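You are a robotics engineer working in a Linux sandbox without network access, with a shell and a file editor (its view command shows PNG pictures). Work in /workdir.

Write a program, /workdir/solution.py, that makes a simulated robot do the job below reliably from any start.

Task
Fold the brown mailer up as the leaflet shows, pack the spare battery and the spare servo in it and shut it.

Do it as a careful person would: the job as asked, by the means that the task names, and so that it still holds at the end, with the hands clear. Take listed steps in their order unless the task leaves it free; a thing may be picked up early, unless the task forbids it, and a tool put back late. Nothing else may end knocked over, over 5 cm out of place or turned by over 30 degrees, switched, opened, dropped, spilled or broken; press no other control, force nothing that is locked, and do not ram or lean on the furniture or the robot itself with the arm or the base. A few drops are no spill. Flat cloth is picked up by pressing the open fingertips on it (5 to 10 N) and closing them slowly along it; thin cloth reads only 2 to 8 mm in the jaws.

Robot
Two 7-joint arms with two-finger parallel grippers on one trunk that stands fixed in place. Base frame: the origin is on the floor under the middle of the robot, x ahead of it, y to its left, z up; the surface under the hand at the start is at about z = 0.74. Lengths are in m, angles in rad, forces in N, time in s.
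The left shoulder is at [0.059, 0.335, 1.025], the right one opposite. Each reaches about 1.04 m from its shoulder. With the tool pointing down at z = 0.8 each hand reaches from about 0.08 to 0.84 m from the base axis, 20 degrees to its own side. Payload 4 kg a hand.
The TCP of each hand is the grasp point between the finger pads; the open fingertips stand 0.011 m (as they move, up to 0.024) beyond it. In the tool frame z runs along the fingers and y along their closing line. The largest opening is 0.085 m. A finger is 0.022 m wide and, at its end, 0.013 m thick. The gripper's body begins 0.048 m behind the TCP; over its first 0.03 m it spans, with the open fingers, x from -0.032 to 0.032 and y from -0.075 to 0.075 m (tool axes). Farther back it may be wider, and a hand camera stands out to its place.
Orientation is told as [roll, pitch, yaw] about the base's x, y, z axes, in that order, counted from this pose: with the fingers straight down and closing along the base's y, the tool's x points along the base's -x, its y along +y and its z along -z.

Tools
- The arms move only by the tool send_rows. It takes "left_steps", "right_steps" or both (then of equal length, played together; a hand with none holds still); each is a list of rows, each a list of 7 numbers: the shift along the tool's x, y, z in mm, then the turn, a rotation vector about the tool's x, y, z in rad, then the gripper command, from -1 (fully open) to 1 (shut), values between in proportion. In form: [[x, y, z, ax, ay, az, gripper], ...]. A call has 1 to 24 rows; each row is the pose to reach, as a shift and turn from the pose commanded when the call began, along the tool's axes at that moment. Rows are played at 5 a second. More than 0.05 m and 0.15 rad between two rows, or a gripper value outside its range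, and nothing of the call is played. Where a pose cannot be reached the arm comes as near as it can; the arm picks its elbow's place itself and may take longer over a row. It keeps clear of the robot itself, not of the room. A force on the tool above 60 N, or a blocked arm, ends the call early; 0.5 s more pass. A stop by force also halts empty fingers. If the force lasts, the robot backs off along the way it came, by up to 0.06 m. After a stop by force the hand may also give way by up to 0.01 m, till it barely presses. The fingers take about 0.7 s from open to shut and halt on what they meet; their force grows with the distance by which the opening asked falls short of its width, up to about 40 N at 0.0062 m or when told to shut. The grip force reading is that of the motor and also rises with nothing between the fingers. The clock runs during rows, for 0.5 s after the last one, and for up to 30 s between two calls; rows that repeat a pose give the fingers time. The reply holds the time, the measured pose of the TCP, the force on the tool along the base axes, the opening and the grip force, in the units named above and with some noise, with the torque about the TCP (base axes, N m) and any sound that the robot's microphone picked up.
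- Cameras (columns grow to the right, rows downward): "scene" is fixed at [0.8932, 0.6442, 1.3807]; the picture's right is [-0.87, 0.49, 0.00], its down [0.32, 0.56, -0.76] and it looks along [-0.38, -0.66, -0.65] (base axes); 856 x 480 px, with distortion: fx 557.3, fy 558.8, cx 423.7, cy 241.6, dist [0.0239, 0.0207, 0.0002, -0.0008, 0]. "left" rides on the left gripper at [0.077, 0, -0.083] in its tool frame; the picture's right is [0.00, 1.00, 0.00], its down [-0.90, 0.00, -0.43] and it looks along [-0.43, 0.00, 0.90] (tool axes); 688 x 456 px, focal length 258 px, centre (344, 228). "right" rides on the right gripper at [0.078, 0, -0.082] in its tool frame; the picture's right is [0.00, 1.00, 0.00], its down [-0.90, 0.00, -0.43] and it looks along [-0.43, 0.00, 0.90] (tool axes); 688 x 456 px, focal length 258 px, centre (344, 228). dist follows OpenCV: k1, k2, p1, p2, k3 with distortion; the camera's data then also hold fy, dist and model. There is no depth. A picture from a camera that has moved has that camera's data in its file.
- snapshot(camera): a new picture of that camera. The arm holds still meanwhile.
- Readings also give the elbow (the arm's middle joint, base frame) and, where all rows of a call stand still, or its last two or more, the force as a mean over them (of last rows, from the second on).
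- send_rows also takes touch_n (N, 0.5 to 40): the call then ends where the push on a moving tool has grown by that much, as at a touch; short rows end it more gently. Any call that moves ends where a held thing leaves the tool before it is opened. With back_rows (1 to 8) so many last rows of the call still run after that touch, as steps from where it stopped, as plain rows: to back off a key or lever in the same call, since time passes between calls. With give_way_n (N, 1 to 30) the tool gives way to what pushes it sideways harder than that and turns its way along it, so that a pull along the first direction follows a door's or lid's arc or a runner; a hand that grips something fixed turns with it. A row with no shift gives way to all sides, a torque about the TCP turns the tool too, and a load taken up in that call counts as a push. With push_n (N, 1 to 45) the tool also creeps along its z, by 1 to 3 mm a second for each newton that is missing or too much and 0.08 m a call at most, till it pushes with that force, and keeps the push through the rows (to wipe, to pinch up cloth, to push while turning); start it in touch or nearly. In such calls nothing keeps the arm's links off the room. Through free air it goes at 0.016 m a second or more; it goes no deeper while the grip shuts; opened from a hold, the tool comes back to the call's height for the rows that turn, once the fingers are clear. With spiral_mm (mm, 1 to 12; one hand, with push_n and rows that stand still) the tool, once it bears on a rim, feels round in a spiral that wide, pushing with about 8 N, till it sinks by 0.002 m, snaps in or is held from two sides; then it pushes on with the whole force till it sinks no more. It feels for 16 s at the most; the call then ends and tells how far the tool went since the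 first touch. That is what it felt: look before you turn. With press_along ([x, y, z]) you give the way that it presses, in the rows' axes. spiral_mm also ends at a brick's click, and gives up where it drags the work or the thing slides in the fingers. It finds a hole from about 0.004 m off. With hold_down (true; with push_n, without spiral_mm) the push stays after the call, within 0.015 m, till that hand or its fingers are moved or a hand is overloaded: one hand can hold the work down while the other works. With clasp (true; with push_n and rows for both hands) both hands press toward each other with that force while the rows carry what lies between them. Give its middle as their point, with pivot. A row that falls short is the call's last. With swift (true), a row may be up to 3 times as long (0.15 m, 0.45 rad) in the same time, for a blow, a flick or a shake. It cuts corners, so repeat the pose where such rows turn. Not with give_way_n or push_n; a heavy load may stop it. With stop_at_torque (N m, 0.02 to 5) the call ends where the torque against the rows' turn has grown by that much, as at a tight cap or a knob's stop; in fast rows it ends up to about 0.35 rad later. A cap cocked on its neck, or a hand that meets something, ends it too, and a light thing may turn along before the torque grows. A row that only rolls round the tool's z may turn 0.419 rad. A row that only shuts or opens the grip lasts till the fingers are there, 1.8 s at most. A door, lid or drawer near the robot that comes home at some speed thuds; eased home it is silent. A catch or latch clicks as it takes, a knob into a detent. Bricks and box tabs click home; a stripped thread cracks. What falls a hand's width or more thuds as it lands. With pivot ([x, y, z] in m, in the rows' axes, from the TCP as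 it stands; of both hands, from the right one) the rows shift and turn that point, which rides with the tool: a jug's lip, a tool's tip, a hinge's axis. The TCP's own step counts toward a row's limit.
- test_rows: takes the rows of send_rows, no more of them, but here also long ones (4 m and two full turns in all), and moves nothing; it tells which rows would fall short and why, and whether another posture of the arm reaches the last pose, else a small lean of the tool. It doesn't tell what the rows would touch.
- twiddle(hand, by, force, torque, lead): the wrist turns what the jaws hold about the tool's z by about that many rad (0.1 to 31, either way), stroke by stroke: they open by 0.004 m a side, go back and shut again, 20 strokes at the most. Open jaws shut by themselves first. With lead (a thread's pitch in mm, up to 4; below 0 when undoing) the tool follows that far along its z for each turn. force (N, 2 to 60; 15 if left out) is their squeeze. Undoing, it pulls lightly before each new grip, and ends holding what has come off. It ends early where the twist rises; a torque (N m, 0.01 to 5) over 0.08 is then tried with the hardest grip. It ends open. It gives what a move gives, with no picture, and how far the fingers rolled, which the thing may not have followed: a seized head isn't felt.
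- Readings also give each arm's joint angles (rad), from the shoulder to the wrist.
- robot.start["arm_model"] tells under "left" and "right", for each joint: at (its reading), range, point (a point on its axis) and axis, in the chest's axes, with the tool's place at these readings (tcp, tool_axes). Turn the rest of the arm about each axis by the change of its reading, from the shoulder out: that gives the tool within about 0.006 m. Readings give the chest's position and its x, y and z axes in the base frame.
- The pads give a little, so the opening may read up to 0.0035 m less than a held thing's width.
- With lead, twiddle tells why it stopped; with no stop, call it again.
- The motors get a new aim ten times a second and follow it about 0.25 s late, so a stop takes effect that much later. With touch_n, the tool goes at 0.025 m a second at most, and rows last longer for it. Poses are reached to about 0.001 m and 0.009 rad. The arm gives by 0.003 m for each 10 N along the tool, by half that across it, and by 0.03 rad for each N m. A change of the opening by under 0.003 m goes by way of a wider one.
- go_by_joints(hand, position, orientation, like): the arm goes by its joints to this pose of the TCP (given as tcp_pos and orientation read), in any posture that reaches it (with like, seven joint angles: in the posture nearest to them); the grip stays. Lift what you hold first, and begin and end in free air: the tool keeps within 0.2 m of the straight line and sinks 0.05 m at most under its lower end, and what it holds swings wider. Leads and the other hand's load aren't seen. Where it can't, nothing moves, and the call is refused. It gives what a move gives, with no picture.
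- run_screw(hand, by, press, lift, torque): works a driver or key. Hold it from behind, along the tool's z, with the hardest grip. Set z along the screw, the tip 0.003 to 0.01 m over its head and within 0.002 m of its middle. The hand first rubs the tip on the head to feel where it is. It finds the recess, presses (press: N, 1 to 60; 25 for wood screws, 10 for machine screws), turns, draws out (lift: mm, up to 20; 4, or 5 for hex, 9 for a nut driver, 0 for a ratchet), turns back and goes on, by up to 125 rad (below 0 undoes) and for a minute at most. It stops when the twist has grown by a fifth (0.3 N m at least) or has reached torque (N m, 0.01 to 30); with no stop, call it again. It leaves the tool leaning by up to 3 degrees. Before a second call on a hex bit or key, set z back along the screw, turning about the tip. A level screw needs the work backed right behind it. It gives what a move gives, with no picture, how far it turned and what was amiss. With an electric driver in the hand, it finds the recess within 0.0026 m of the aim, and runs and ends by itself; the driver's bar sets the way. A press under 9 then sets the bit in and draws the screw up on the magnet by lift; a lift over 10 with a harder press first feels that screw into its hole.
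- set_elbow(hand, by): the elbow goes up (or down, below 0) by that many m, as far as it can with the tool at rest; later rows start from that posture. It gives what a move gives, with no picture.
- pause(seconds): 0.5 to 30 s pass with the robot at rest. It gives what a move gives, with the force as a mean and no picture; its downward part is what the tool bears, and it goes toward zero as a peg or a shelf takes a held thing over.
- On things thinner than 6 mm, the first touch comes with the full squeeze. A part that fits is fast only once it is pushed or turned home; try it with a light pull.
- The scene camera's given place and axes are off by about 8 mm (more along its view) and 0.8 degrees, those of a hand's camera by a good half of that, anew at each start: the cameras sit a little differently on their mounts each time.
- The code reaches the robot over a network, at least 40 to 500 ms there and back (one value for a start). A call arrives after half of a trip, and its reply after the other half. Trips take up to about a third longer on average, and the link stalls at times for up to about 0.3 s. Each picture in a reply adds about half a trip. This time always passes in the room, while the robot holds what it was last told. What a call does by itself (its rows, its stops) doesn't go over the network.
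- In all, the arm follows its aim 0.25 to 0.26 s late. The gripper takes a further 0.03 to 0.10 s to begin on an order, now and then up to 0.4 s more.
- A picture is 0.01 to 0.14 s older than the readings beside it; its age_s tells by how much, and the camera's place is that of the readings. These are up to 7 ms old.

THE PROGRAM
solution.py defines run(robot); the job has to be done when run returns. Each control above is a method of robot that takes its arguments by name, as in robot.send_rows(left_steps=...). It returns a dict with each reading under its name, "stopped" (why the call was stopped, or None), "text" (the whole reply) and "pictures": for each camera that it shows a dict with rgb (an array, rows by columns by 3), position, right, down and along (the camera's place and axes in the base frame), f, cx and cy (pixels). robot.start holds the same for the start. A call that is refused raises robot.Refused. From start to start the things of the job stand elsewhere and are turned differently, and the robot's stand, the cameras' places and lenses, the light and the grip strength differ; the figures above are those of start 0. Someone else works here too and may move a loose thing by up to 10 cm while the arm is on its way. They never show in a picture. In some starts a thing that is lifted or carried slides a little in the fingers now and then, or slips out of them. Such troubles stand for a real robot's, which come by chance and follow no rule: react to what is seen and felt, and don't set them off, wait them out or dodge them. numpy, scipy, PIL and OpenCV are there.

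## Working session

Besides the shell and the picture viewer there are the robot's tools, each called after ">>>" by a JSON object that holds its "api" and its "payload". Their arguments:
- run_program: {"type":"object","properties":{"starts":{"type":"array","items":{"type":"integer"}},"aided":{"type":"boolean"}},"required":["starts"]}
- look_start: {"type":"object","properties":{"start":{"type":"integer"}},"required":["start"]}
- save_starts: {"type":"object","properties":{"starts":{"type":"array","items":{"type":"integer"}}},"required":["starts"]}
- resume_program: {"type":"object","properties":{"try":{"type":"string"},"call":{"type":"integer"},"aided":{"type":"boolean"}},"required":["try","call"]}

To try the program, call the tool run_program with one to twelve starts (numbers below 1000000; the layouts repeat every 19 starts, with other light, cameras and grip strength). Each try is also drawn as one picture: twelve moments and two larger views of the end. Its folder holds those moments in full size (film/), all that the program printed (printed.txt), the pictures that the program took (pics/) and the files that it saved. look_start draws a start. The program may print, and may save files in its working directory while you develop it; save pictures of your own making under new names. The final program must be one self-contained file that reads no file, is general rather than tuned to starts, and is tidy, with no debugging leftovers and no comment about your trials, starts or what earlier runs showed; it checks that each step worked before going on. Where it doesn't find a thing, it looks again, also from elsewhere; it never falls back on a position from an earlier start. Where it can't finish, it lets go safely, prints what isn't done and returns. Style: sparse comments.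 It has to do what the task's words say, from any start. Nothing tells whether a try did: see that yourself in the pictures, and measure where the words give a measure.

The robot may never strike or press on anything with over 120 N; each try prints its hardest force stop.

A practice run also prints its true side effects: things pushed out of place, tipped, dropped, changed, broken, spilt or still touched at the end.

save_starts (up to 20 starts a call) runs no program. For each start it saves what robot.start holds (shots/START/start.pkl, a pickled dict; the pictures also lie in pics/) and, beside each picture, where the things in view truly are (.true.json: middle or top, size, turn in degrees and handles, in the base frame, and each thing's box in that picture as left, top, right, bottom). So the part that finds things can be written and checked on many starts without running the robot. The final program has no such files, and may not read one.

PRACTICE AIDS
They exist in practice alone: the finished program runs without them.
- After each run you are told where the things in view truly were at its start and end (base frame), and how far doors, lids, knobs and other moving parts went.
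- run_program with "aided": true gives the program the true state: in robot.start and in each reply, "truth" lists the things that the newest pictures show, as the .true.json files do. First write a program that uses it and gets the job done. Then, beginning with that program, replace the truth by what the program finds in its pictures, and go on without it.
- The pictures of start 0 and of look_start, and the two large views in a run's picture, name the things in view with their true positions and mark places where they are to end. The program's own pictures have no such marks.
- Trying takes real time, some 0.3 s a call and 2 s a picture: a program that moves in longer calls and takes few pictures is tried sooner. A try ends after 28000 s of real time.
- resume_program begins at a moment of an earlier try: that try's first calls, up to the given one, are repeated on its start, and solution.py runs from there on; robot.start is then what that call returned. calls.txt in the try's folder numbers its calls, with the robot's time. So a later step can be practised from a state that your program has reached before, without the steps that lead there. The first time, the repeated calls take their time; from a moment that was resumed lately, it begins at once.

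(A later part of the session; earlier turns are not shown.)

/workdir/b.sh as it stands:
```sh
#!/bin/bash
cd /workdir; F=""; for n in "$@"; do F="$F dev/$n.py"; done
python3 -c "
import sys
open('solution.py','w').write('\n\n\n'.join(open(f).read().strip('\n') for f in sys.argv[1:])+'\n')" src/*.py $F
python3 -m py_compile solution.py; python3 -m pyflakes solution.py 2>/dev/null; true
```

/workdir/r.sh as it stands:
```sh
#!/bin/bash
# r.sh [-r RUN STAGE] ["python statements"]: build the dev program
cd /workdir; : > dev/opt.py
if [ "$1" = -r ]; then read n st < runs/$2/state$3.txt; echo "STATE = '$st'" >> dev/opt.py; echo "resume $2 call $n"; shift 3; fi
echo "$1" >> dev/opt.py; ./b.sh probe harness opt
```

```bash
cd /workdir; cat dev/harness.py dev/probe.py; python3 tmp/fake.py 067_start66 | tail -5
```

```text
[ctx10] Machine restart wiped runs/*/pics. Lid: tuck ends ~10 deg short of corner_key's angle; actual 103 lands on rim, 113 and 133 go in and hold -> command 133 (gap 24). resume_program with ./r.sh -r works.
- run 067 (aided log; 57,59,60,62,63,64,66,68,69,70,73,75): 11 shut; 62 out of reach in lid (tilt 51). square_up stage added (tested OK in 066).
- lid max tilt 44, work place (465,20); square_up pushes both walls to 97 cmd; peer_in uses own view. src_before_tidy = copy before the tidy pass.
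import sys, traceback, zlib, base64, copy
TN = {'front': 'front wall', 'back': 'back wall', 'lid': 'lid', 'tuck': 'tuck flap'}
for _s in SIDES:
    for _a, _b in (('front ear', 'front ear'), ('back ear', 'back ear'), ('outer', 'outer wall'), ('top', 'wall top'), ('inner', 'inner wall'), ('wing', 'lid wing')): TN[_a, _s] = NAME[_s] + ' ' + _b
def short(n): return n[:2].upper() if isinstance(n, str) else NAME[n[1]][0] + ''.join(w[0] for w in n[0].split()).upper()
PIV = {'back wall': (0, 46.5), 'front wall': (0, -46.5), 'left outer wall': (-78.3, 0), 'right outer wall': (78.3, 0), 'brown mailer': (0, 0)}
def true_state(T):
    ang = {k: T[n]['now'] for k, n in TN.items() if n in T}
    if 'brown mailer' not in T: return None, ang
    yaw = T['brown mailer']['yaw']; R = rot(Z, yaw)[:2, :2]
    o = np.mean([V(*T[n].get('pivot', T[n]['centre'])[:2]) * 1000 - R @ p for n, p in PIV.items() if n in T], 0)
    return Frame(*o, yaw, 740), ang
OVERRIDE = True; STOP_AT = None; STATE = None
def fresh(spy, n): return {t['name'].replace('brown mailer ', ''): t for s in spy.shots[-n:] for t in s['truth'] or []}
def where():
    f = sys._getframe(2); out = []
    while f and len(out) < 2:
        if f.f_code.co_name not in ('look', 'confirm', 'arrive', 'move', 'reach', 'attempt', 'run', 'play', 'locate', 'call', 'raise_elbow', 'unwind', 'bear'): out.append('%s:%d' % (f.f_code.co_name, f.f_lineno))
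        f = f.f_back
    return out[0] if out else ''
class DevJob(Job):
    looks = []
    def locate(self, views, unsure):
        spy = self.arms.robot; T = fresh(spy, len(views)); F, A = true_state(T); bad = None; t0 = time.process_time()
        self.looks.append(dict(shots=list(range(len(spy.shots) - len(views), len(spy.shots))), frame=(*self.frame.origin[:2], self.frame.yaw, self.z), angles=dict(self.angles), unsure=unsure, mount=copy.deepcopy(self.mount), where=where(), tag=spy.tag))
        pickle.dump(self.looks, open('looks.pkl', 'wb'))
        try: Job.locate(self, views, unsure)
        except Failed as e: bad = e
        msg = '  look%d n=%d %s %s' % (len(self.looks) - 1, spy.n, where(), bad or '')
        if F: msg += ' (%.0f %.0f %.0f) err %.1f %.1f %.1f' % (*F.origin[:2], F.yaw, *F.from_base(self.frame.origin)[:2], wrap(self.frame.yaw - F.yaw)) + (' TILT %s' % T['brown mailer']['tilt'] if T['brown mailer']['tilt'] > 1 else '')
        else: msg += ' est (%.0f %.0f %.0f)' % (*self.frame.origin[:2], self.frame.yaw); A = A or {k: self.angles[k] for k in unsure if k in self.angles}
        msg += ' | ' + ' '.join('%s%s=%.0f' % ('?' * (k in unsure), short(k), a) + ('[%.0f]' % self.angles.get(k, 0) if abs(a - self.angles.get(k, 0)) > (3 if k in unsure else 8) else '') for k, a in A.items() if abs(a) > 1.5 or k in unsure or abs(self.angles.get(k, 0)) > 8)
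        if OVERRIDE and F:
            if bad or F.apart(self.frame) > 4.5: self.frame = F; msg += ' FRAME!'
            for k, a in A.items():
                if abs(a - self.angles.get(k, 0)) > (6 if k in unsure or k == 'back' else 12): self.angles[k] = a; msg += ' %s!' % short(k)
        elif bad: log(msg); raise bad
        log(msg)
    def find_items(self, views):
        try: Job.find_items(self, views)
        except Failed as e:
            log('  ITEMS', e)
            if not OVERRIDE: raise
        T = fresh(self.arms.robot, len(views)); msg = '  items'
        for k in sorted(ITEMS.keys() - self.packed.keys()):
            t = T.get('spare ' + k)
            if t:
                c = V(*t['centre']) * 1000; e = norm((self.items.get(k, c + 999) - c)[:2]); msg += ' %s %s m%s yaw %.0f tilt %s err %.0f' % (k, c, self.frame.from_base(c)[:2], wrap(t['yaw'] - self.frame.yaw), t['tilt'], e)
                if e > 20 and OVERRIDE: self.items[k] = V(*c[:2], self.z + 12); msg += ' ITEM!'
            else: msg += ' %s %s' % (k, self.items.get(k))
        log(msg)
    def pick(self, s, item, pose):
        t = fresh(self.arms.robot, 1).get('spare ' + item); e = t and (self.items[item] - V(*t['centre']) * 1000, t['yaw'], t['tilt'])
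        log('  pick', item, NAME[s], e); Job.pick(self, s, item, pose); log('  picked gap %.1f' % self.arms.gap(s))
    def peer_in(self, item):
        n = len(self.looks); r = Job.peer_in(self, item); t = fresh(self.arms.robot, 2).get('spare ' + item)
        if len(self.looks) > n: log('  peer', item, r, self.packed, self.frame.from_base(self.items[item]), t and (self.frame.from_base(V(*t['centre']) * 1000), wrap(t['yaw'] - self.frame.yaw), t['tilt']))
        return r
    def attempt(self, name, stage, *args):
        spy = self.arms.robot; spy.tag = name + str(list(args)); k = [x[1:] for x in self.stages()].index((stage, *args))
        log('== %d %s call %d t=%.0f' % (k, spy.tag, spy.moved, spy.last['clock']))
        st = {a: b for a, b in self.__dict__.items() if a != 'arms'}; st['frame'] = self.frame and (*self.frame.origin[:2], self.frame.yaw, self.z)
        st['places'] = [(*f.origin[:2], f.yaw, self.z) for f in getattr(self, 'places', [])]
        st['table'] = self.table and (self.table.inside.astype('i2'), self.table.clear.astype('i2')); st['aim'] = self.arms.aim
        open('state%d.txt' % k, 'w').write('%d %s' % (spy.moved, base64.b64encode(zlib.compress(pickle.dumps((k, st)))).decode()))
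        if k == STOP_AT: return False
        ok = Job.attempt(self, name, stage, *args)
        if k == 0 and ok: log('  z %.1f' % self.z, 'places', [f.origin[:2] for f in self.places], 'mount', self.mount)
        return ok
_play = Arms.play
def play(self, paths, step=25, **o):
    h0 = len(self.heard); r = _play(self, paths, step, **o); heard = self.heard[h0:]; f = {s: self.force(s) for s in SIDES}
    if r and 'as was asked' not in r or heard or max(norm(f[s]) for s in paths) > 4 and 'push_n' not in o:
        log('     n=%d %s' % (self.robot.n, where()), ' '.join('%s%s g%.0f' % (NAME[s][0], f[s].round(), self.gap(s)) for s in SIDES if norm(f[s]) > 2.5), (r or '')[:60], heard)
    return r
Arms.play = play
_call = Arms.call
def call(self, tool, **k):
    if tool in ('go_by_joints', 'set_elbow'): log('     %s %s %s' % (tool, k['hand'], where()), np.degrees(self.read(SIDES[k['hand'] == 'left'], 'joint angles')).round(), end=' ')
    r = _call(self, tool, **k)
    if tool in ('go_by_joints', 'set_elbow'): log(np.degrees(self.read(SIDES[k['hand'] == 'left'], 'joint angles')).round(), r['stopped'] or '')
    return r
Arms.call = call
def print(*a): log('!!', *a); builtins.print(*a)
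def run(robot):
    job = DevJob(Spy(robot)); stages = job.stages()
    if STATE:
        k, st = pickle.loads(zlib.decompress(base64.b64decode(STATE))); stages = stages[k:]; job.arms.aim = st.pop('aim')
        tb = Table.__new__(Table); tb.grid = table_grid(st['z'], 4); tb.inside, tb.clear = (x.astype('f4') for x in st['table'])
        job.__dict__.update(st, frame=Frame(*st['frame']), places=[Frame(*p) for p in st['places']], table=tb)
    try:
        while stages and job.attempt(*stages[0]): stages.pop(0)
    except Exception: log(traceback.format_exc()); raise
    job.let_go(); job.arms.robot.snapshot(camera='scene'); T = job.arms.robot.T
    log('END', 'not done: ' + stages[0][0] if stages else 'DONE', 't=%.0f' % job.arms.robot.last['clock'], ' '.join('%s=%.0f' % (short(k), a) for k, a in true_state(T)[1].items()))
import builtins, pickle, time
np.set_printoptions(precision=1, suppress=True, linewidth=200)
def log(*a, **k):
    with open('log.txt', 'a') as f: builtins.print(*a, file=f, **k)
class Spy:
    "dev only: records replies, truth and the hands' poses per picture"
    def __init__(s, robot): s.r = robot; s.start = robot.start; s.Refused = robot.Refused; s.last = robot.start; s.shots = []; s.T = {}; s.n = 0; s.moved = 0; s.tag = ''; s.note(robot.start)
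    def note(s, r):
        for t in r.get('truth') or []: s.T[t['name'].replace('brown mailer ', '')] = dict(t, at=s.last['clock'])
    def __getattr__(s, name):
        def call(**kw):
            r = getattr(s.r, name)(**kw); s.n += 1
            if name == 'snapshot':
                s.note(r); cam = kw['camera']
                s.shots.append(dict(cam=cam, n=s.n, tag=s.tag, truth=r.get('truth'), pic={k: v for k, v in r['pictures'][cam].items() if k != 'rgb'},
                                    reply={k: v for k, v in s.last.items() if k not in ('pictures', 'text', 'truth', 'arm_model')}))
                pickle.dump(s.shots, open('shots.pkl', 'wb'))
            else:
                s.last = r; s.moved = s.n if name == "send_rows" else s.moved
                open('replies.txt', 'a').write('--- %d %s %s %s\n%s\n' % (s.n, s.tag, name, {k: (len(v) if k.endswith('steps') else v) for k, v in kw.items()}, r['text']))
            return r
        return call
  pick servo [ 391.3 -159.3  769.3] heading 13 crowding 0.0
  parked servo [ 634.2 -426.8  769.3] crowding 0.0
  pick battery [ 515.2 -295.5  769.3] heading 127 crowding 0.0
  pick servo [ 628.2 -427.2  768.7] heading 127 crowding 0.8
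067_start66 left 0 rows 3875.5 cpu 20
```

```bash
cd /workdir && sed -i "s/table_grid(st\['z'\], 4)/table_grid(st['z'])/" dev/harness.py && ./r.sh "OVERRIDE=False" && wc -l solution.py && df -h /workdir | tail -1
```

```text
1732 solution.py
/dev/vda        252G  2.4G   79G   3% /
```

>>> {"api": "run_program", "payload": {"starts": [76,77,78,79,80,81,82,83,84,85,86,87], "aided": true}}

```text
start 76: the program ran to its end; ended at 153 s after 76 calls; force stops 0; side effects: none; picture: runs/069_start76/film.png
truly, at the start (base frame, m): brown mailer middle [0.591, 0.149, 0.741], turned -142.0 degrees; spare battery middle [0.586, -0.105, 0.748], turned 123.0 degrees; brown mailer inside top [0.593, 0.146, 0.743], turned -142.0 degrees; spare servo middle [0.492, -0.068, 0.749], turned 160.0 degrees; brown mailer right front ear middle [0.472, 0.148, 0.741], turned to -0.0 degrees (shut 90.0, open 0.0); brown mailer front wall middle [0.547, 0.207, 0.741], turned to 0.0 degrees (shut 90.0, open 0.0); red plug middle [0.446, -0.38, 0.746], turned -45.0 degrees; brown mailer right outer wall middle [0.508, 0.085, 0.741], turned to -0.0 degrees (shut 90.0, open 0.0); brown mailer right wall top middle [0.484, 0.067, 0.741], turned to -0.0 degrees (shut 90.0, open 0.0); brown mailer right inner wall middle [0.461, 0.05, 0.741], turned to -0.0 degrees (shut 90.0, open 0.0); yellow plug middle [0.489, -0.42, 0.746], turned -45.0 degrees; brown mailer right lid wing middle [0.611, -0.017, 0.741], turned to 0.0 degrees (shut 90.0, open 0.0); brown mailer right back ear middle [0.559, 0.035, 0.741], turned to 0.0 degrees (shut 90.0, open 0.0); brown mailer left front ear middle [0.623, 0.264, 0.741], turned to -0.0 degrees (shut 90.0, open 0.0);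 blue plug middle [0.531, -0.463, 0.746], turned -45.0 degrees; brown mailer back wall middle [0.636, 0.091, 0.741], turned to -0.0 degrees (shut 90.0, open 0.0)
truly, at the end (base frame, m): brown mailer middle [0.535, 0.132, 0.741], turned -134.0 degrees; spare battery middle [0.544, -0.288, 0.748], turned 123.0 degrees; brown mailer inside top [0.538, 0.13, 0.743], turned -134.0 degrees; spare servo middle [0.587, -0.361, 0.749], turned -153.0 degrees; brown mailer right outer wall middle [0.462, 0.057, 0.742], turned to 0.0 degrees (shut 90.0, open 0.0); brown mailer right front ear middle [0.418, 0.113, 0.742], turned to 0.0 degrees (shut 90.0, open 0.0); brown mailer right wall top middle [0.442, 0.035, 0.742], turned to 0.0 degrees (shut 90.0, open 0.0); brown mailer right inner wall middle [0.422, 0.014, 0.742], turned to 0.0 degrees (shut 90.0, open 0.0); brown mailer front wall middle [0.483, 0.183, 0.742], turned to 0.0 degrees (shut 90.0, open 0.0); brown mailer right back ear middle [0.521, 0.014, 0.742], turned to 0.0 degrees (shut 90.0, open 0.0); brown mailer back wall middle [0.588, 0.082, 0.741], turned to 0.0 degrees (shut 90.0, open 0.0); red plug middle [0.446, -0.38, 0.746], turned -45.0 degrees; brown mailer right lid wing middle [0.58, -0.03, 0.742], turned to 0.0 degrees (shut 90.0, open 0.0); brown mailer left front ear middle [0.549, 0.25, 0.742], turned to 0.0 degrees (shut 90.0, open 0.0); brown mailer lid middle [0.639, 0.032, 0.742], turned to 0.0 degrees (shut 90.0, open 0.0); brown mailer left outer wall middle [0.608, 0.208, 0.742], turned to 0.0 degrees (shut 90.0, open 0.0)
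truly, parts that move: brown mailer right front ear turns from 90 (shut) to 0 (open) degrees: -0 at the start, -0 to -0 on the way, 0 at the end; brown mailer front wall turns from 90 (shut) to 0 (open) degrees: 0 at the start, 0 to 0 on the way, 0 at the end; brown mailer right outer wall turns from 90 (shut) to 0 (open) degrees: -0 at the start, -0 to -0 on the way, 0 at the end; brown mailer right wall top turns from 90 (shut) to 0 (open) degrees: -0 at the start, -0 to -0 on the way, 0 at the end; brown mailer right inner wall turns from 90 (shut) to 0 (open) degrees: -0 at the start, -0 to -0 on the way, 0 at the end; brown mailer right lid wing turns from 90 (shut) to 0 (open) degrees: 0 at the start, 0 to 0 on the way, 0 at the end; brown mailer right back ear turns from 90 (shut) to 0 (open) degrees: 0 at the start, 0 to 0 on the way, 0 at the end; brown mailer left front ear turns from 90 (shut) to 0 (open) degrees: -0 at the start, -0 to -0 on the way, 0 at the end
raising the front wall: the mailer is not in sight
raising the front wall: the mailer is not in sight
raising the front wall: the mailer is not in sight
raising the front wall: the mailer is not in sight

start 77: the program ran to its end; ended at 956 s after 468 calls; force stops 0; side effects: none; picture: runs/069_start77/film.png
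truly, at the start (base frame, m): brown mailer middle [0.347, 0.021, 0.741], turned -122.0 degrees; spare battery middle [0.392, -0.21, 0.748], turned -49.0 degrees; brown mailer inside top [0.35, 0.019, 0.743], turned -122.0 degrees; spare servo middle [0.307, -0.292, 0.749], turned -175.0 degrees; brown mailer left back ear middle [0.458, 0.063, 0.741], turned to 0.0 degrees (shut 90.0, open 0.0); brown mailer left outer wall middle [0.403, 0.11, 0.741], turned to -0.0 degrees (shut 90.0, open 0.0); brown mailer left wall top middle [0.419, 0.135, 0.741], turned to -0.0 degrees (shut 90.0, open 0.0); brown mailer left inner wall middle [0.434, 0.16, 0.741], turned to -0.0 degrees (shut 90.0, open 0.0); brown mailer left lid wing middle [0.515, 0.017, 0.741], turned to 0.0 degrees (shut 90.0, open 0.0); brown mailer back wall middle [0.409, -0.018, 0.741], turned to -0.0 degrees (shut 90.0, open 0.0); brown mailer left front ear middle [0.337, 0.14, 0.741], turned to -0.0 degrees (shut 90.0, open 0.0); brown mailer lid middle [0.469, -0.056, 0.741], turned to -0.0 degrees (shut 90.0, open 0.0); red plug middle [0.584, -0.453, 0.746], turned 0.0 degrees; brown mailer front wall middle [0.285, 0.06, 0.741], turned to 0.0 degrees (shut 90.0, open 0.0); brown mailer tuck flap middle [0.526, -0.092, 0.741], turned to -0.0 degrees (shut 90.0, open 0.0); yellow plug middle [0.643, -0.451, 0.746], turned 0.0 degrees
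truly, at the end (base frame, m): brown mailer middle [0.454, 0.02, 0.741], turned -88.0 degrees; brown mailer left wall top middle [0.451, 0.095, 0.794], turned to 93.8 degrees (shut 90.0, open 0.0); brown mailer right wall top middle [0.456, -0.055, 0.794], turned to 94.0 degrees (shut 90.0, open 0.0); brown mailer left outer wall middle [0.451, 0.098, 0.768], turned to 89.5 degrees (shut 90.0, open 0.0); brown mailer left lid wing middle [0.452, 0.085, 0.774], turned to 96.3 degrees (shut 90.0, open 0.0); brown mailer right outer wall middle [0.456, -0.059, 0.768], turned to 89.5 degrees (shut 90.0, open 0.0); brown mailer left inner wall middle [0.451, 0.091, 0.768], turned to 85.5 degrees (shut 90.0, open 0.0); brown mailer right lid wing middle [0.457, -0.044, 0.774], turned to 97.9 degrees (shut 90.0, open 0.0); brown mailer right inner wall middle [0.456, -0.051, 0.768], turned to 85.2 degrees (shut 90.0, open 0.0); brown mailer lid middle [0.454, 0.02, 0.792], turned to 91.2 degrees (shut 90.0, open 0.0); brown mailer front wall middle [0.407, 0.018, 0.768], turned to 89.0 degrees (shut 90.0, open 0.0); brown mailer tuck flap middle [0.41, 0.018, 0.767], turned to 88.3 degrees (shut 90.0, open 0.0); brown mailer back wall middle [0.499, 0.021, 0.768], turned to 91.4 degrees (shut 90.0, open 0.0); plug-in relay middle [0.348, 0.467, 0.755], turned -97.0 degrees; push-on knob middle [0.278, 0.467, 0.748], turned -94.0 degrees; plug-in relay middle [0.348, 0.532, 0.755], turned -93.0 degrees
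truly, parts that move: brown mailer left back ear turns from 90 (shut) to 0 (open) degrees: 0 at the start, -0.6 to 158.8 on the way, 89.4 at the end; brown mailer left outer wall turns from 90 (shut) to 0 (open) degrees: -0 at the start, -0.2 to 91.5 on the way, 89.5 at the end; brown mailer left wall top turns from 90 (shut) to 0 (open) degrees: -0 at the start, -0 to 94.2 on the way, 93.8 at the end; brown mailer left inner wall turns from 90 (shut) to 0 (open) degrees: -0 at the start, -0 to 110.4 on the way, 85.5 at the end; brown mailer left lid wing turns from 90 (shut) to 0 (open) degrees: 0 at the start, 0 to 164.8 on the way, 96.3 at the end; brown mailer back wall turns from 90 (shut) to 0 (open) degrees: -0 at the start, -0 to 133.1 on the way, 91.4 at the end; brown mailer left front ear turns from 90 (shut) to 0 (open) degrees: -0 at the start, -19.8 to 167.5 on the way, 89.4 at the end; brown mailer lid turns from 90 (shut) to 0 (open) degrees: -0 at the start, -1.7 to 91.5 on the way, 91.2 at the end
raising the front wall: the battery was not gripped
packing the battery: the battery slipped out
packing the battery: the battery slipped out
packing the battery: a finger came down on the battery

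start 78: the program ran to its end; ended at 997 s after 486 calls; force stops 0; side effects: none; picture: runs/069_start78/film.png
truly, at the start (base frame, m): brown mailer middle [0.291, 0.025, 0.741], turned -73.0 degrees; spare battery middle [0.325, -0.21, 0.748], turned -3.0 degrees; brown mailer inside top [0.295, 0.026, 0.743], turned -73.0 degrees; spare servo middle [0.483, -0.144, 0.749], turned -50.0 degrees; brown mailer tuck flap middle [0.495, 0.085, 0.741], turned to -0.0 degrees (shut 90.0, open 0.0); brown mailer left lid wing middle [0.406, 0.148, 0.741], turned to 0.0 degrees (shut 90.0, open 0.0); mailer leaflet middle [0.705, 0.079, 0.873], turned -75.0 degrees; brown mailer lid middle [0.43, 0.066, 0.741], turned to -0.0 degrees (shut 90.0, open 0.0); brown mailer left back ear middle [0.333, 0.136, 0.741], turned to 0.0 degrees (shut 90.0, open 0.0); brown mailer back wall middle [0.362, 0.046, 0.741], turned to -0.0 degrees (shut 90.0, open 0.0); brown mailer right lid wing middle [0.454, -0.016, 0.741], turned to 0.0 degrees (shut 90.0, open 0.0); brown mailer left outer wall middle [0.262, 0.125, 0.741], turned to -0.0 degrees (shut 90.0, open 0.0); brown mailer right back ear middle [0.387, -0.046, 0.741], turned to 0.0 degrees (shut 90.0, open 0.0); brown mailer left wall top middle [0.253, 0.154, 0.741], turned to -0.0 degrees (shut 90.0, open 0.0); brown mailer left inner wall middle [0.245, 0.182, 0.741], turned to -0.0 degrees (shut 90.0, open 0.0); red plug middle [0.584, -0.403, 0.746], turned 0.0 degrees
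truly, at the end (base frame, m): brown mailer middle [0.451, 0.02, 0.741], turned -88.0 degrees; brown mailer left wall top middle [0.449, 0.096, 0.794], turned to 93.8 degrees (shut 90.0, open 0.0); brown mailer right wall top middle [0.454, -0.055, 0.794], turned to 93.6 degrees (shut 90.0, open 0.0); brown mailer left outer wall middle [0.449, 0.099, 0.768], turned to 89.5 degrees (shut 90.0, open 0.0); brown mailer left lid wing middle [0.451, 0.086, 0.774], turned to 95.9 degrees (shut 90.0, open 0.0); brown mailer left inner wall middle [0.449, 0.092, 0.768], turned to 85.4 degrees (shut 90.0, open 0.0); brown mailer right outer wall middle [0.454, -0.058, 0.768], turned to 89.5 degrees (shut 90.0, open 0.0); brown mailer right lid wing middle [0.455, -0.044, 0.774], turned to 97.1 degrees (shut 90.0, open 0.0); brown mailer right inner wall middle [0.454, -0.051, 0.768], turned to 85.6 degrees (shut 90.0, open 0.0); brown mailer lid middle [0.452, 0.021, 0.792], turned to 91.8 degrees (shut 90.0, open 0.0); brown mailer front wall middle [0.405, 0.019, 0.768], turned to 89.6 degrees (shut 90.0, open 0.0); brown mailer tuck flap middle [0.408, 0.019, 0.767], turned to 87.6 degrees (shut 90.0, open 0.0); brown mailer back wall middle [0.497, 0.022, 0.768], turned to 90.8 degrees (shut 90.0, open 0.0); mailer leaflet middle [0.705, 0.079, 0.873], turned -75.0 degrees; plug-in relay middle [0.348, 0.518, 0.755], turned -97.0 degrees; red plug middle [0.584, -0.403, 0.746], turned 0.0 degrees
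truly, parts that move: brown mailer tuck flap turns from 90 (shut) to 0 (open) degrees: -0 at the start, -33.4 to 103.4 on the way, 87.6 at the end; brown mailer left lid wing turns from 90 (shut) to 0 (open) degrees: 0 at the start, 0 to 163.1 on the way, 95.9 at the end; brown mailer lid turns from 90 (shut) to 0 (open) degrees: -0 at the start, -3.7 to 92.5 on the way, 91.8 at the end; brown mailer left back ear turns from 90 (shut) to 0 (open) degrees: 0 at the start, -0.1 to 159.2 on the way, 89.4 at the end; brown mailer back wall turns from 90 (shut) to 0 (open) degrees: -0 at the start, -0.1 to 133.2 on the way, 90.8 at the end; brown mailer right lid wing turns from 90 (shut) to 0 (open) degrees: 0 at the start, 0 to 166.3 on the way, 97.1 at the end; brown mailer left outer wall turns from 90 (shut) to 0 (open) degrees: -0 at the start, -0.2 to 91 on the way, 89.5 at the end; brown mailer right back ear turns from 90 (shut) to 0 (open) degrees: 0 at the start, 0 to 156 on the way, 89.4 at the end
rolling the left side: the tab of the left side did not click home
rolling the left side: the tab of the left side did not click home

start 79: the program ran to its end; ended at 936 s after 416 calls; force stops 0; side effects: none; picture: runs/069_start79/film.png
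truly, at the start (base frame, m): brown mailer middle [0.369, 0.219, 0.741], turned -114.0 degrees; spare battery middle [0.471, 0.016, 0.748], turned -103.0 degrees; brown mailer inside top [0.372, 0.218, 0.743], turned -114.0 degrees; spare servo middle [0.285, -0.054, 0.749], turned -134.0 degrees; brown mailer left inner wall middle [0.435, 0.369, 0.741], turned to -0.0 degrees (shut 90.0, open 0.0); mailer leaflet middle [0.675, 0.263, 0.873], turned -71.0 degrees; brown mailer left wall top middle [0.424, 0.342, 0.741], turned to -0.0 degrees (shut 90.0, open 0.0); brown mailer right inner wall middle [0.302, 0.07, 0.741], turned to -0.0 degrees (shut 90.0, open 0.0); brown mailer right back ear middle [0.395, 0.104, 0.741], turned to 0.0 degrees (shut 90.0, open 0.0); brown mailer right wall top middle [0.314, 0.096, 0.741], turned to -0.0 degrees (shut 90.0, open 0.0); plug-in relay middle [0.348, 0.617, 0.755], turned -97.0 degrees; brown mailer right lid wing middle [0.466, 0.082, 0.741], turned to 0.0 degrees (shut 90.0, open 0.0); brown mailer right outer wall middle [0.326, 0.123, 0.741], turned to -0.0 degrees (shut 90.0, open 0.0); brown mailer left outer wall middle [0.411, 0.315, 0.741], turned to -0.0 degrees (shut 90.0, open 0.0); brown mailer left back ear middle [0.473, 0.277, 0.741], turned to 0.0 degrees (shut 90.0, open 0.0); brown mailer left lid wing middle [0.536, 0.239, 0.741], turned to 0.0 degrees (shut 90.0, open 0.0)
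truly, at the end (base frame, m): brown mailer middle [0.455, 0.023, 0.741], turned -86.0 degrees; brown mailer left wall top middle [0.45, 0.098, 0.794], turned to 94.0 degrees (shut 90.0, open 0.0); brown mailer right wall top middle [0.461, -0.052, 0.794], turned to 93.8 degrees (shut 90.0, open 0.0); brown mailer left outer wall middle [0.45, 0.101, 0.768], turned to 89.5 degrees (shut 90.0, open 0.0); brown mailer right outer wall middle [0.461, -0.056, 0.768], turned to 89.5 degrees (shut 90.0, open 0.0); brown mailer left lid wing middle [0.452, 0.088, 0.774], turned to 95.7 degrees (shut 90.0, open 0.0); brown mailer right lid wing middle [0.461, -0.041, 0.774], turned to 97.8 degrees (shut 90.0, open 0.0); brown mailer left inner wall middle [0.451, 0.094, 0.768], turned to 85.2 degrees (shut 90.0, open 0.0); brown mailer right inner wall middle [0.46, -0.048, 0.768], turned to 85.4 degrees (shut 90.0, open 0.0); brown mailer lid middle [0.456, 0.023, 0.793], turned to 90.9 degrees (shut 90.0, open 0.0); brown mailer front wall middle [0.409, 0.02, 0.768], turned to 89.0 degrees (shut 90.0, open 0.0); brown mailer back wall middle [0.501, 0.026, 0.768], turned to 91.4 degrees (shut 90.0, open 0.0); red plug middle [0.584, -0.303, 0.746], turned 0.0 degrees; mailer leaflet middle [0.675, 0.263, 0.873], turned -71.0 degrees; yellow plug middle [0.643, -0.301, 0.746], turned 0.0 degrees; blue plug middle [0.703, -0.301, 0.746], turned 0.0 degrees
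truly, parts that move: brown mailer left inner wall turns from 90 (shut) to 0 (open) degrees: -0 at the start, -0 to 109.8 on the way, 85.2 at the end; brown mailer left wall top turns from 90 (shut) to 0 (open) degrees: -0 at the start, -0 to 94.5 on the way, 94 at the end; brown mailer right inner wall turns from 90 (shut) to 0 (open) degrees: -0 at the start, -0 to 109.9 on the way, 85.4 at the end; brown mailer right back ear turns from 90 (shut) to 0 (open) degrees: 0 at the start, 0 to 154.1 on the way, 89.4 at the end; brown mailer right wall top turns from 90 (shut) to 0 (open) degrees: -0 at the start, -0.3 to 98 on the way, 93.8 at the end; brown mailer right lid wing turns from 90 (shut) to 0 (open) degrees: 0 at the start, 0 to 166.8 on the way, 97.8 at the end; brown mailer right outer wall turns from 90 (shut) to 0 (open) degrees: -0 at the start, -3.4 to 90.6 on the way, 89.5 at the end; brown mailer left outer wall turns from 90 (shut) to 0 (open) degrees: -0 at the start, -0.2 to 90.5 on the way, 89.5 at the end

start 80: the program ran to its end; ended at 1003 s after 426 calls; force stops 0; side effects: none; picture: runs/069_start80/film.png
truly, at the start (base frame, m): brown mailer middle [0.303, 0.11, 0.741], turned -65.0 degrees; spare battery middle [0.462, -0.087, 0.748], turned -65.0 degrees; brown mailer inside top [0.306, 0.112, 0.743], turned -65.0 degrees; spare servo middle [0.471, -0.178, 0.749], turned -15.0 degrees; brown mailer tuck flap middle [0.494, 0.201, 0.741], turned to -0.0 degrees (shut 90.0, open 0.0); brown mailer lid middle [0.433, 0.172, 0.741], turned to -0.0 degrees (shut 90.0, open 0.0); brown mailer left lid wing middle [0.397, 0.249, 0.741], turned to 0.0 degrees (shut 90.0, open 0.0); brown mailer right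 lid wing middle [0.47, 0.094, 0.741], turned to 0.0 degrees (shut 90.0, open 0.0); mailer leaflet middle [0.736, 0.175, 0.873], turned -79.0 degrees; brown mailer back wall middle [0.369, 0.141, 0.741], turned to -0.0 degrees (shut 90.0, open 0.0); brown mailer left back ear middle [0.327, 0.226, 0.741], turned to 0.0 degrees (shut 90.0, open 0.0); red plug middle [0.584, -0.303, 0.746], turned 0.0 degrees; brown mailer right back ear middle [0.408, 0.055, 0.741], turned to 0.0 degrees (shut 90.0, open 0.0); yellow plug middle [0.643, -0.301, 0.746], turned 0.0 degrees; brown mailer left outer wall middle [0.258, 0.205, 0.741], turned to -0.0 degrees (shut 90.0, open 0.0); brown mailer left wall top middle [0.245, 0.232, 0.741], turned to -0.0 degrees (shut 90.0, open 0.0)
truly, at the end (base frame, m): brown mailer middle [0.462, 0.014, 0.741], turned -88.0 degrees; brown mailer left wall top middle [0.46, 0.089, 0.794], turned to 94.0 degrees (shut 90.0, open 0.0); brown mailer right wall top middle [0.464, -0.061, 0.794], turned to 93.6 degrees (shut 90.0, open 0.0); brown mailer left outer wall middle [0.46, 0.093, 0.768], turned to 89.5 degrees (shut 90.0, open 0.0); brown mailer left lid wing middle [0.462, 0.079, 0.774], turned to 96.3 degrees (shut 90.0, open 0.0); brown mailer left inner wall middle [0.46, 0.086, 0.768], turned to 85.2 degrees (shut 90.0, open 0.0); brown mailer right outer wall middle [0.464, -0.064, 0.768], turned to 89.5 degrees (shut 90.0, open 0.0); brown mailer right lid wing middle [0.465, -0.051, 0.774], turned to 95.3 degrees (shut 90.0, open 0.0); brown mailer right inner wall middle [0.464, -0.057, 0.768], turned to 85.6 degrees (shut 90.0, open 0.0); brown mailer lid middle [0.463, 0.014, 0.793], turned to 91.0 degrees (shut 90.0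, open 0.0); brown mailer front wall middle [0.415, 0.013, 0.768], turned to 89.2 degrees (shut 90.0, open 0.0); brown mailer tuck flap middle [0.418, 0.013, 0.768], turned to 88.5 degrees (shut 90.0, open 0.0); brown mailer back wall middle [0.508, 0.015, 0.768], turned to 91.3 degrees (shut 90.0, open 0.0); red plug middle [0.584, -0.303, 0.746], turned 0.0 degrees; yellow plug middle [0.643, -0.301, 0.746], turned 0.0 degrees; mailer leaflet middle [0.736, 0.175, 0.873], turned -79.0 degrees
truly, parts that move: brown mailer tuck flap turns from 90 (shut) to 0 (open) degrees: -0 at the start, -34 to 102.8 on the way, 88.5 at the end; brown mailer lid turns from 90 (shut) to 0 (open) degrees: -0 at the start, -4.1 to 91.7 on the way, 91 at the end; brown mailer left lid wing turns from 90 (shut) to 0 (open) degrees: 0 at the start, 0 to 163.1 on the way, 96.3 at the end; brown mailer right lid wing turns from 90 (shut) to 0 (open) degrees: 0 at the start, 0 to 161.6 on the way, 95.3 at the end; brown mailer back wall turns from 90 (shut) to 0 (open) degrees: -0 at the start, -0 to 133.8 on the way, 91.3 at the end; brown mailer left back ear turns from 90 (shut) to 0 (open) degrees: 0 at the start, -0.3 to 159.8 on the way, 89.4 at the end; brown mailer right back ear turns from 90 (shut) to 0 (open) degrees: 0 at the start, 0 to 153.6 on the way, 89.4 at the end; brown mailer left outer wall turns from 90 (shut) to 0 (open) degrees: -0 at the start, -0.2 to 90.7 on the way, 89.5 at the end

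start 81: the program ran to its end; ended at 989 s after 439 calls; force stops 0; side effects: none; picture: runs/069_start81/film.png
truly, at the start (base frame, m): brown mailer middle [0.46, 0.119, 0.741], turned 46.0 degrees; spare battery middle [0.513, -0.066, 0.748], turned -126.0 degrees; brown mailer inside top [0.457, 0.122, 0.743], turned 46.0 degrees; spare servo middle [0.374, -0.11, 0.749], turned -179.0 degrees; brown mailer right outer wall middle [0.533, 0.194, 0.741], turned to -0.0 degrees (shut 90.0, open 0.0); brown mailer right back ear middle [0.475, 0.237, 0.741], turned to 0.0 degrees (shut 90.0, open 0.0); brown mailer right wall top middle [0.554, 0.216, 0.741], turned to -0.0 degrees (shut 90.0, open 0.0); brown mailer right inner wall middle [0.574, 0.236, 0.741], turned to -0.0 degrees (shut 90.0, open 0.0); brown mailer back wall middle [0.407, 0.17, 0.741], turned to -0.0 degrees (shut 90.0, open 0.0); brown mailer right front ear middle [0.577, 0.137, 0.741], turned to -0.0 degrees (shut 90.0, open 0.0); brown mailer right lid wing middle [0.416, 0.281, 0.741], turned to 0.0 degrees (shut 90.0, open 0.0); brown mailer left front ear middle [0.445, 0.001, 0.741], turned to -0.0 degrees (shut 90.0, open 0.0); brown mailer front wall middle [0.512, 0.068, 0.741], turned to 0.0 degrees (shut 90.0, open 0.0); brown mailer lid middle [0.356, 0.22, 0.741], turned to -0.0 degrees (shut 90.0, open 0.0); brown mailer left inner wall middle [0.345, 0.002, 0.741], turned to -0.0 degrees (shut 90.0, open 0.0); brown mailer left wall top middle [0.366, 0.022, 0.741], turned to -0.0 degrees (shut 90.0, open 0.0)
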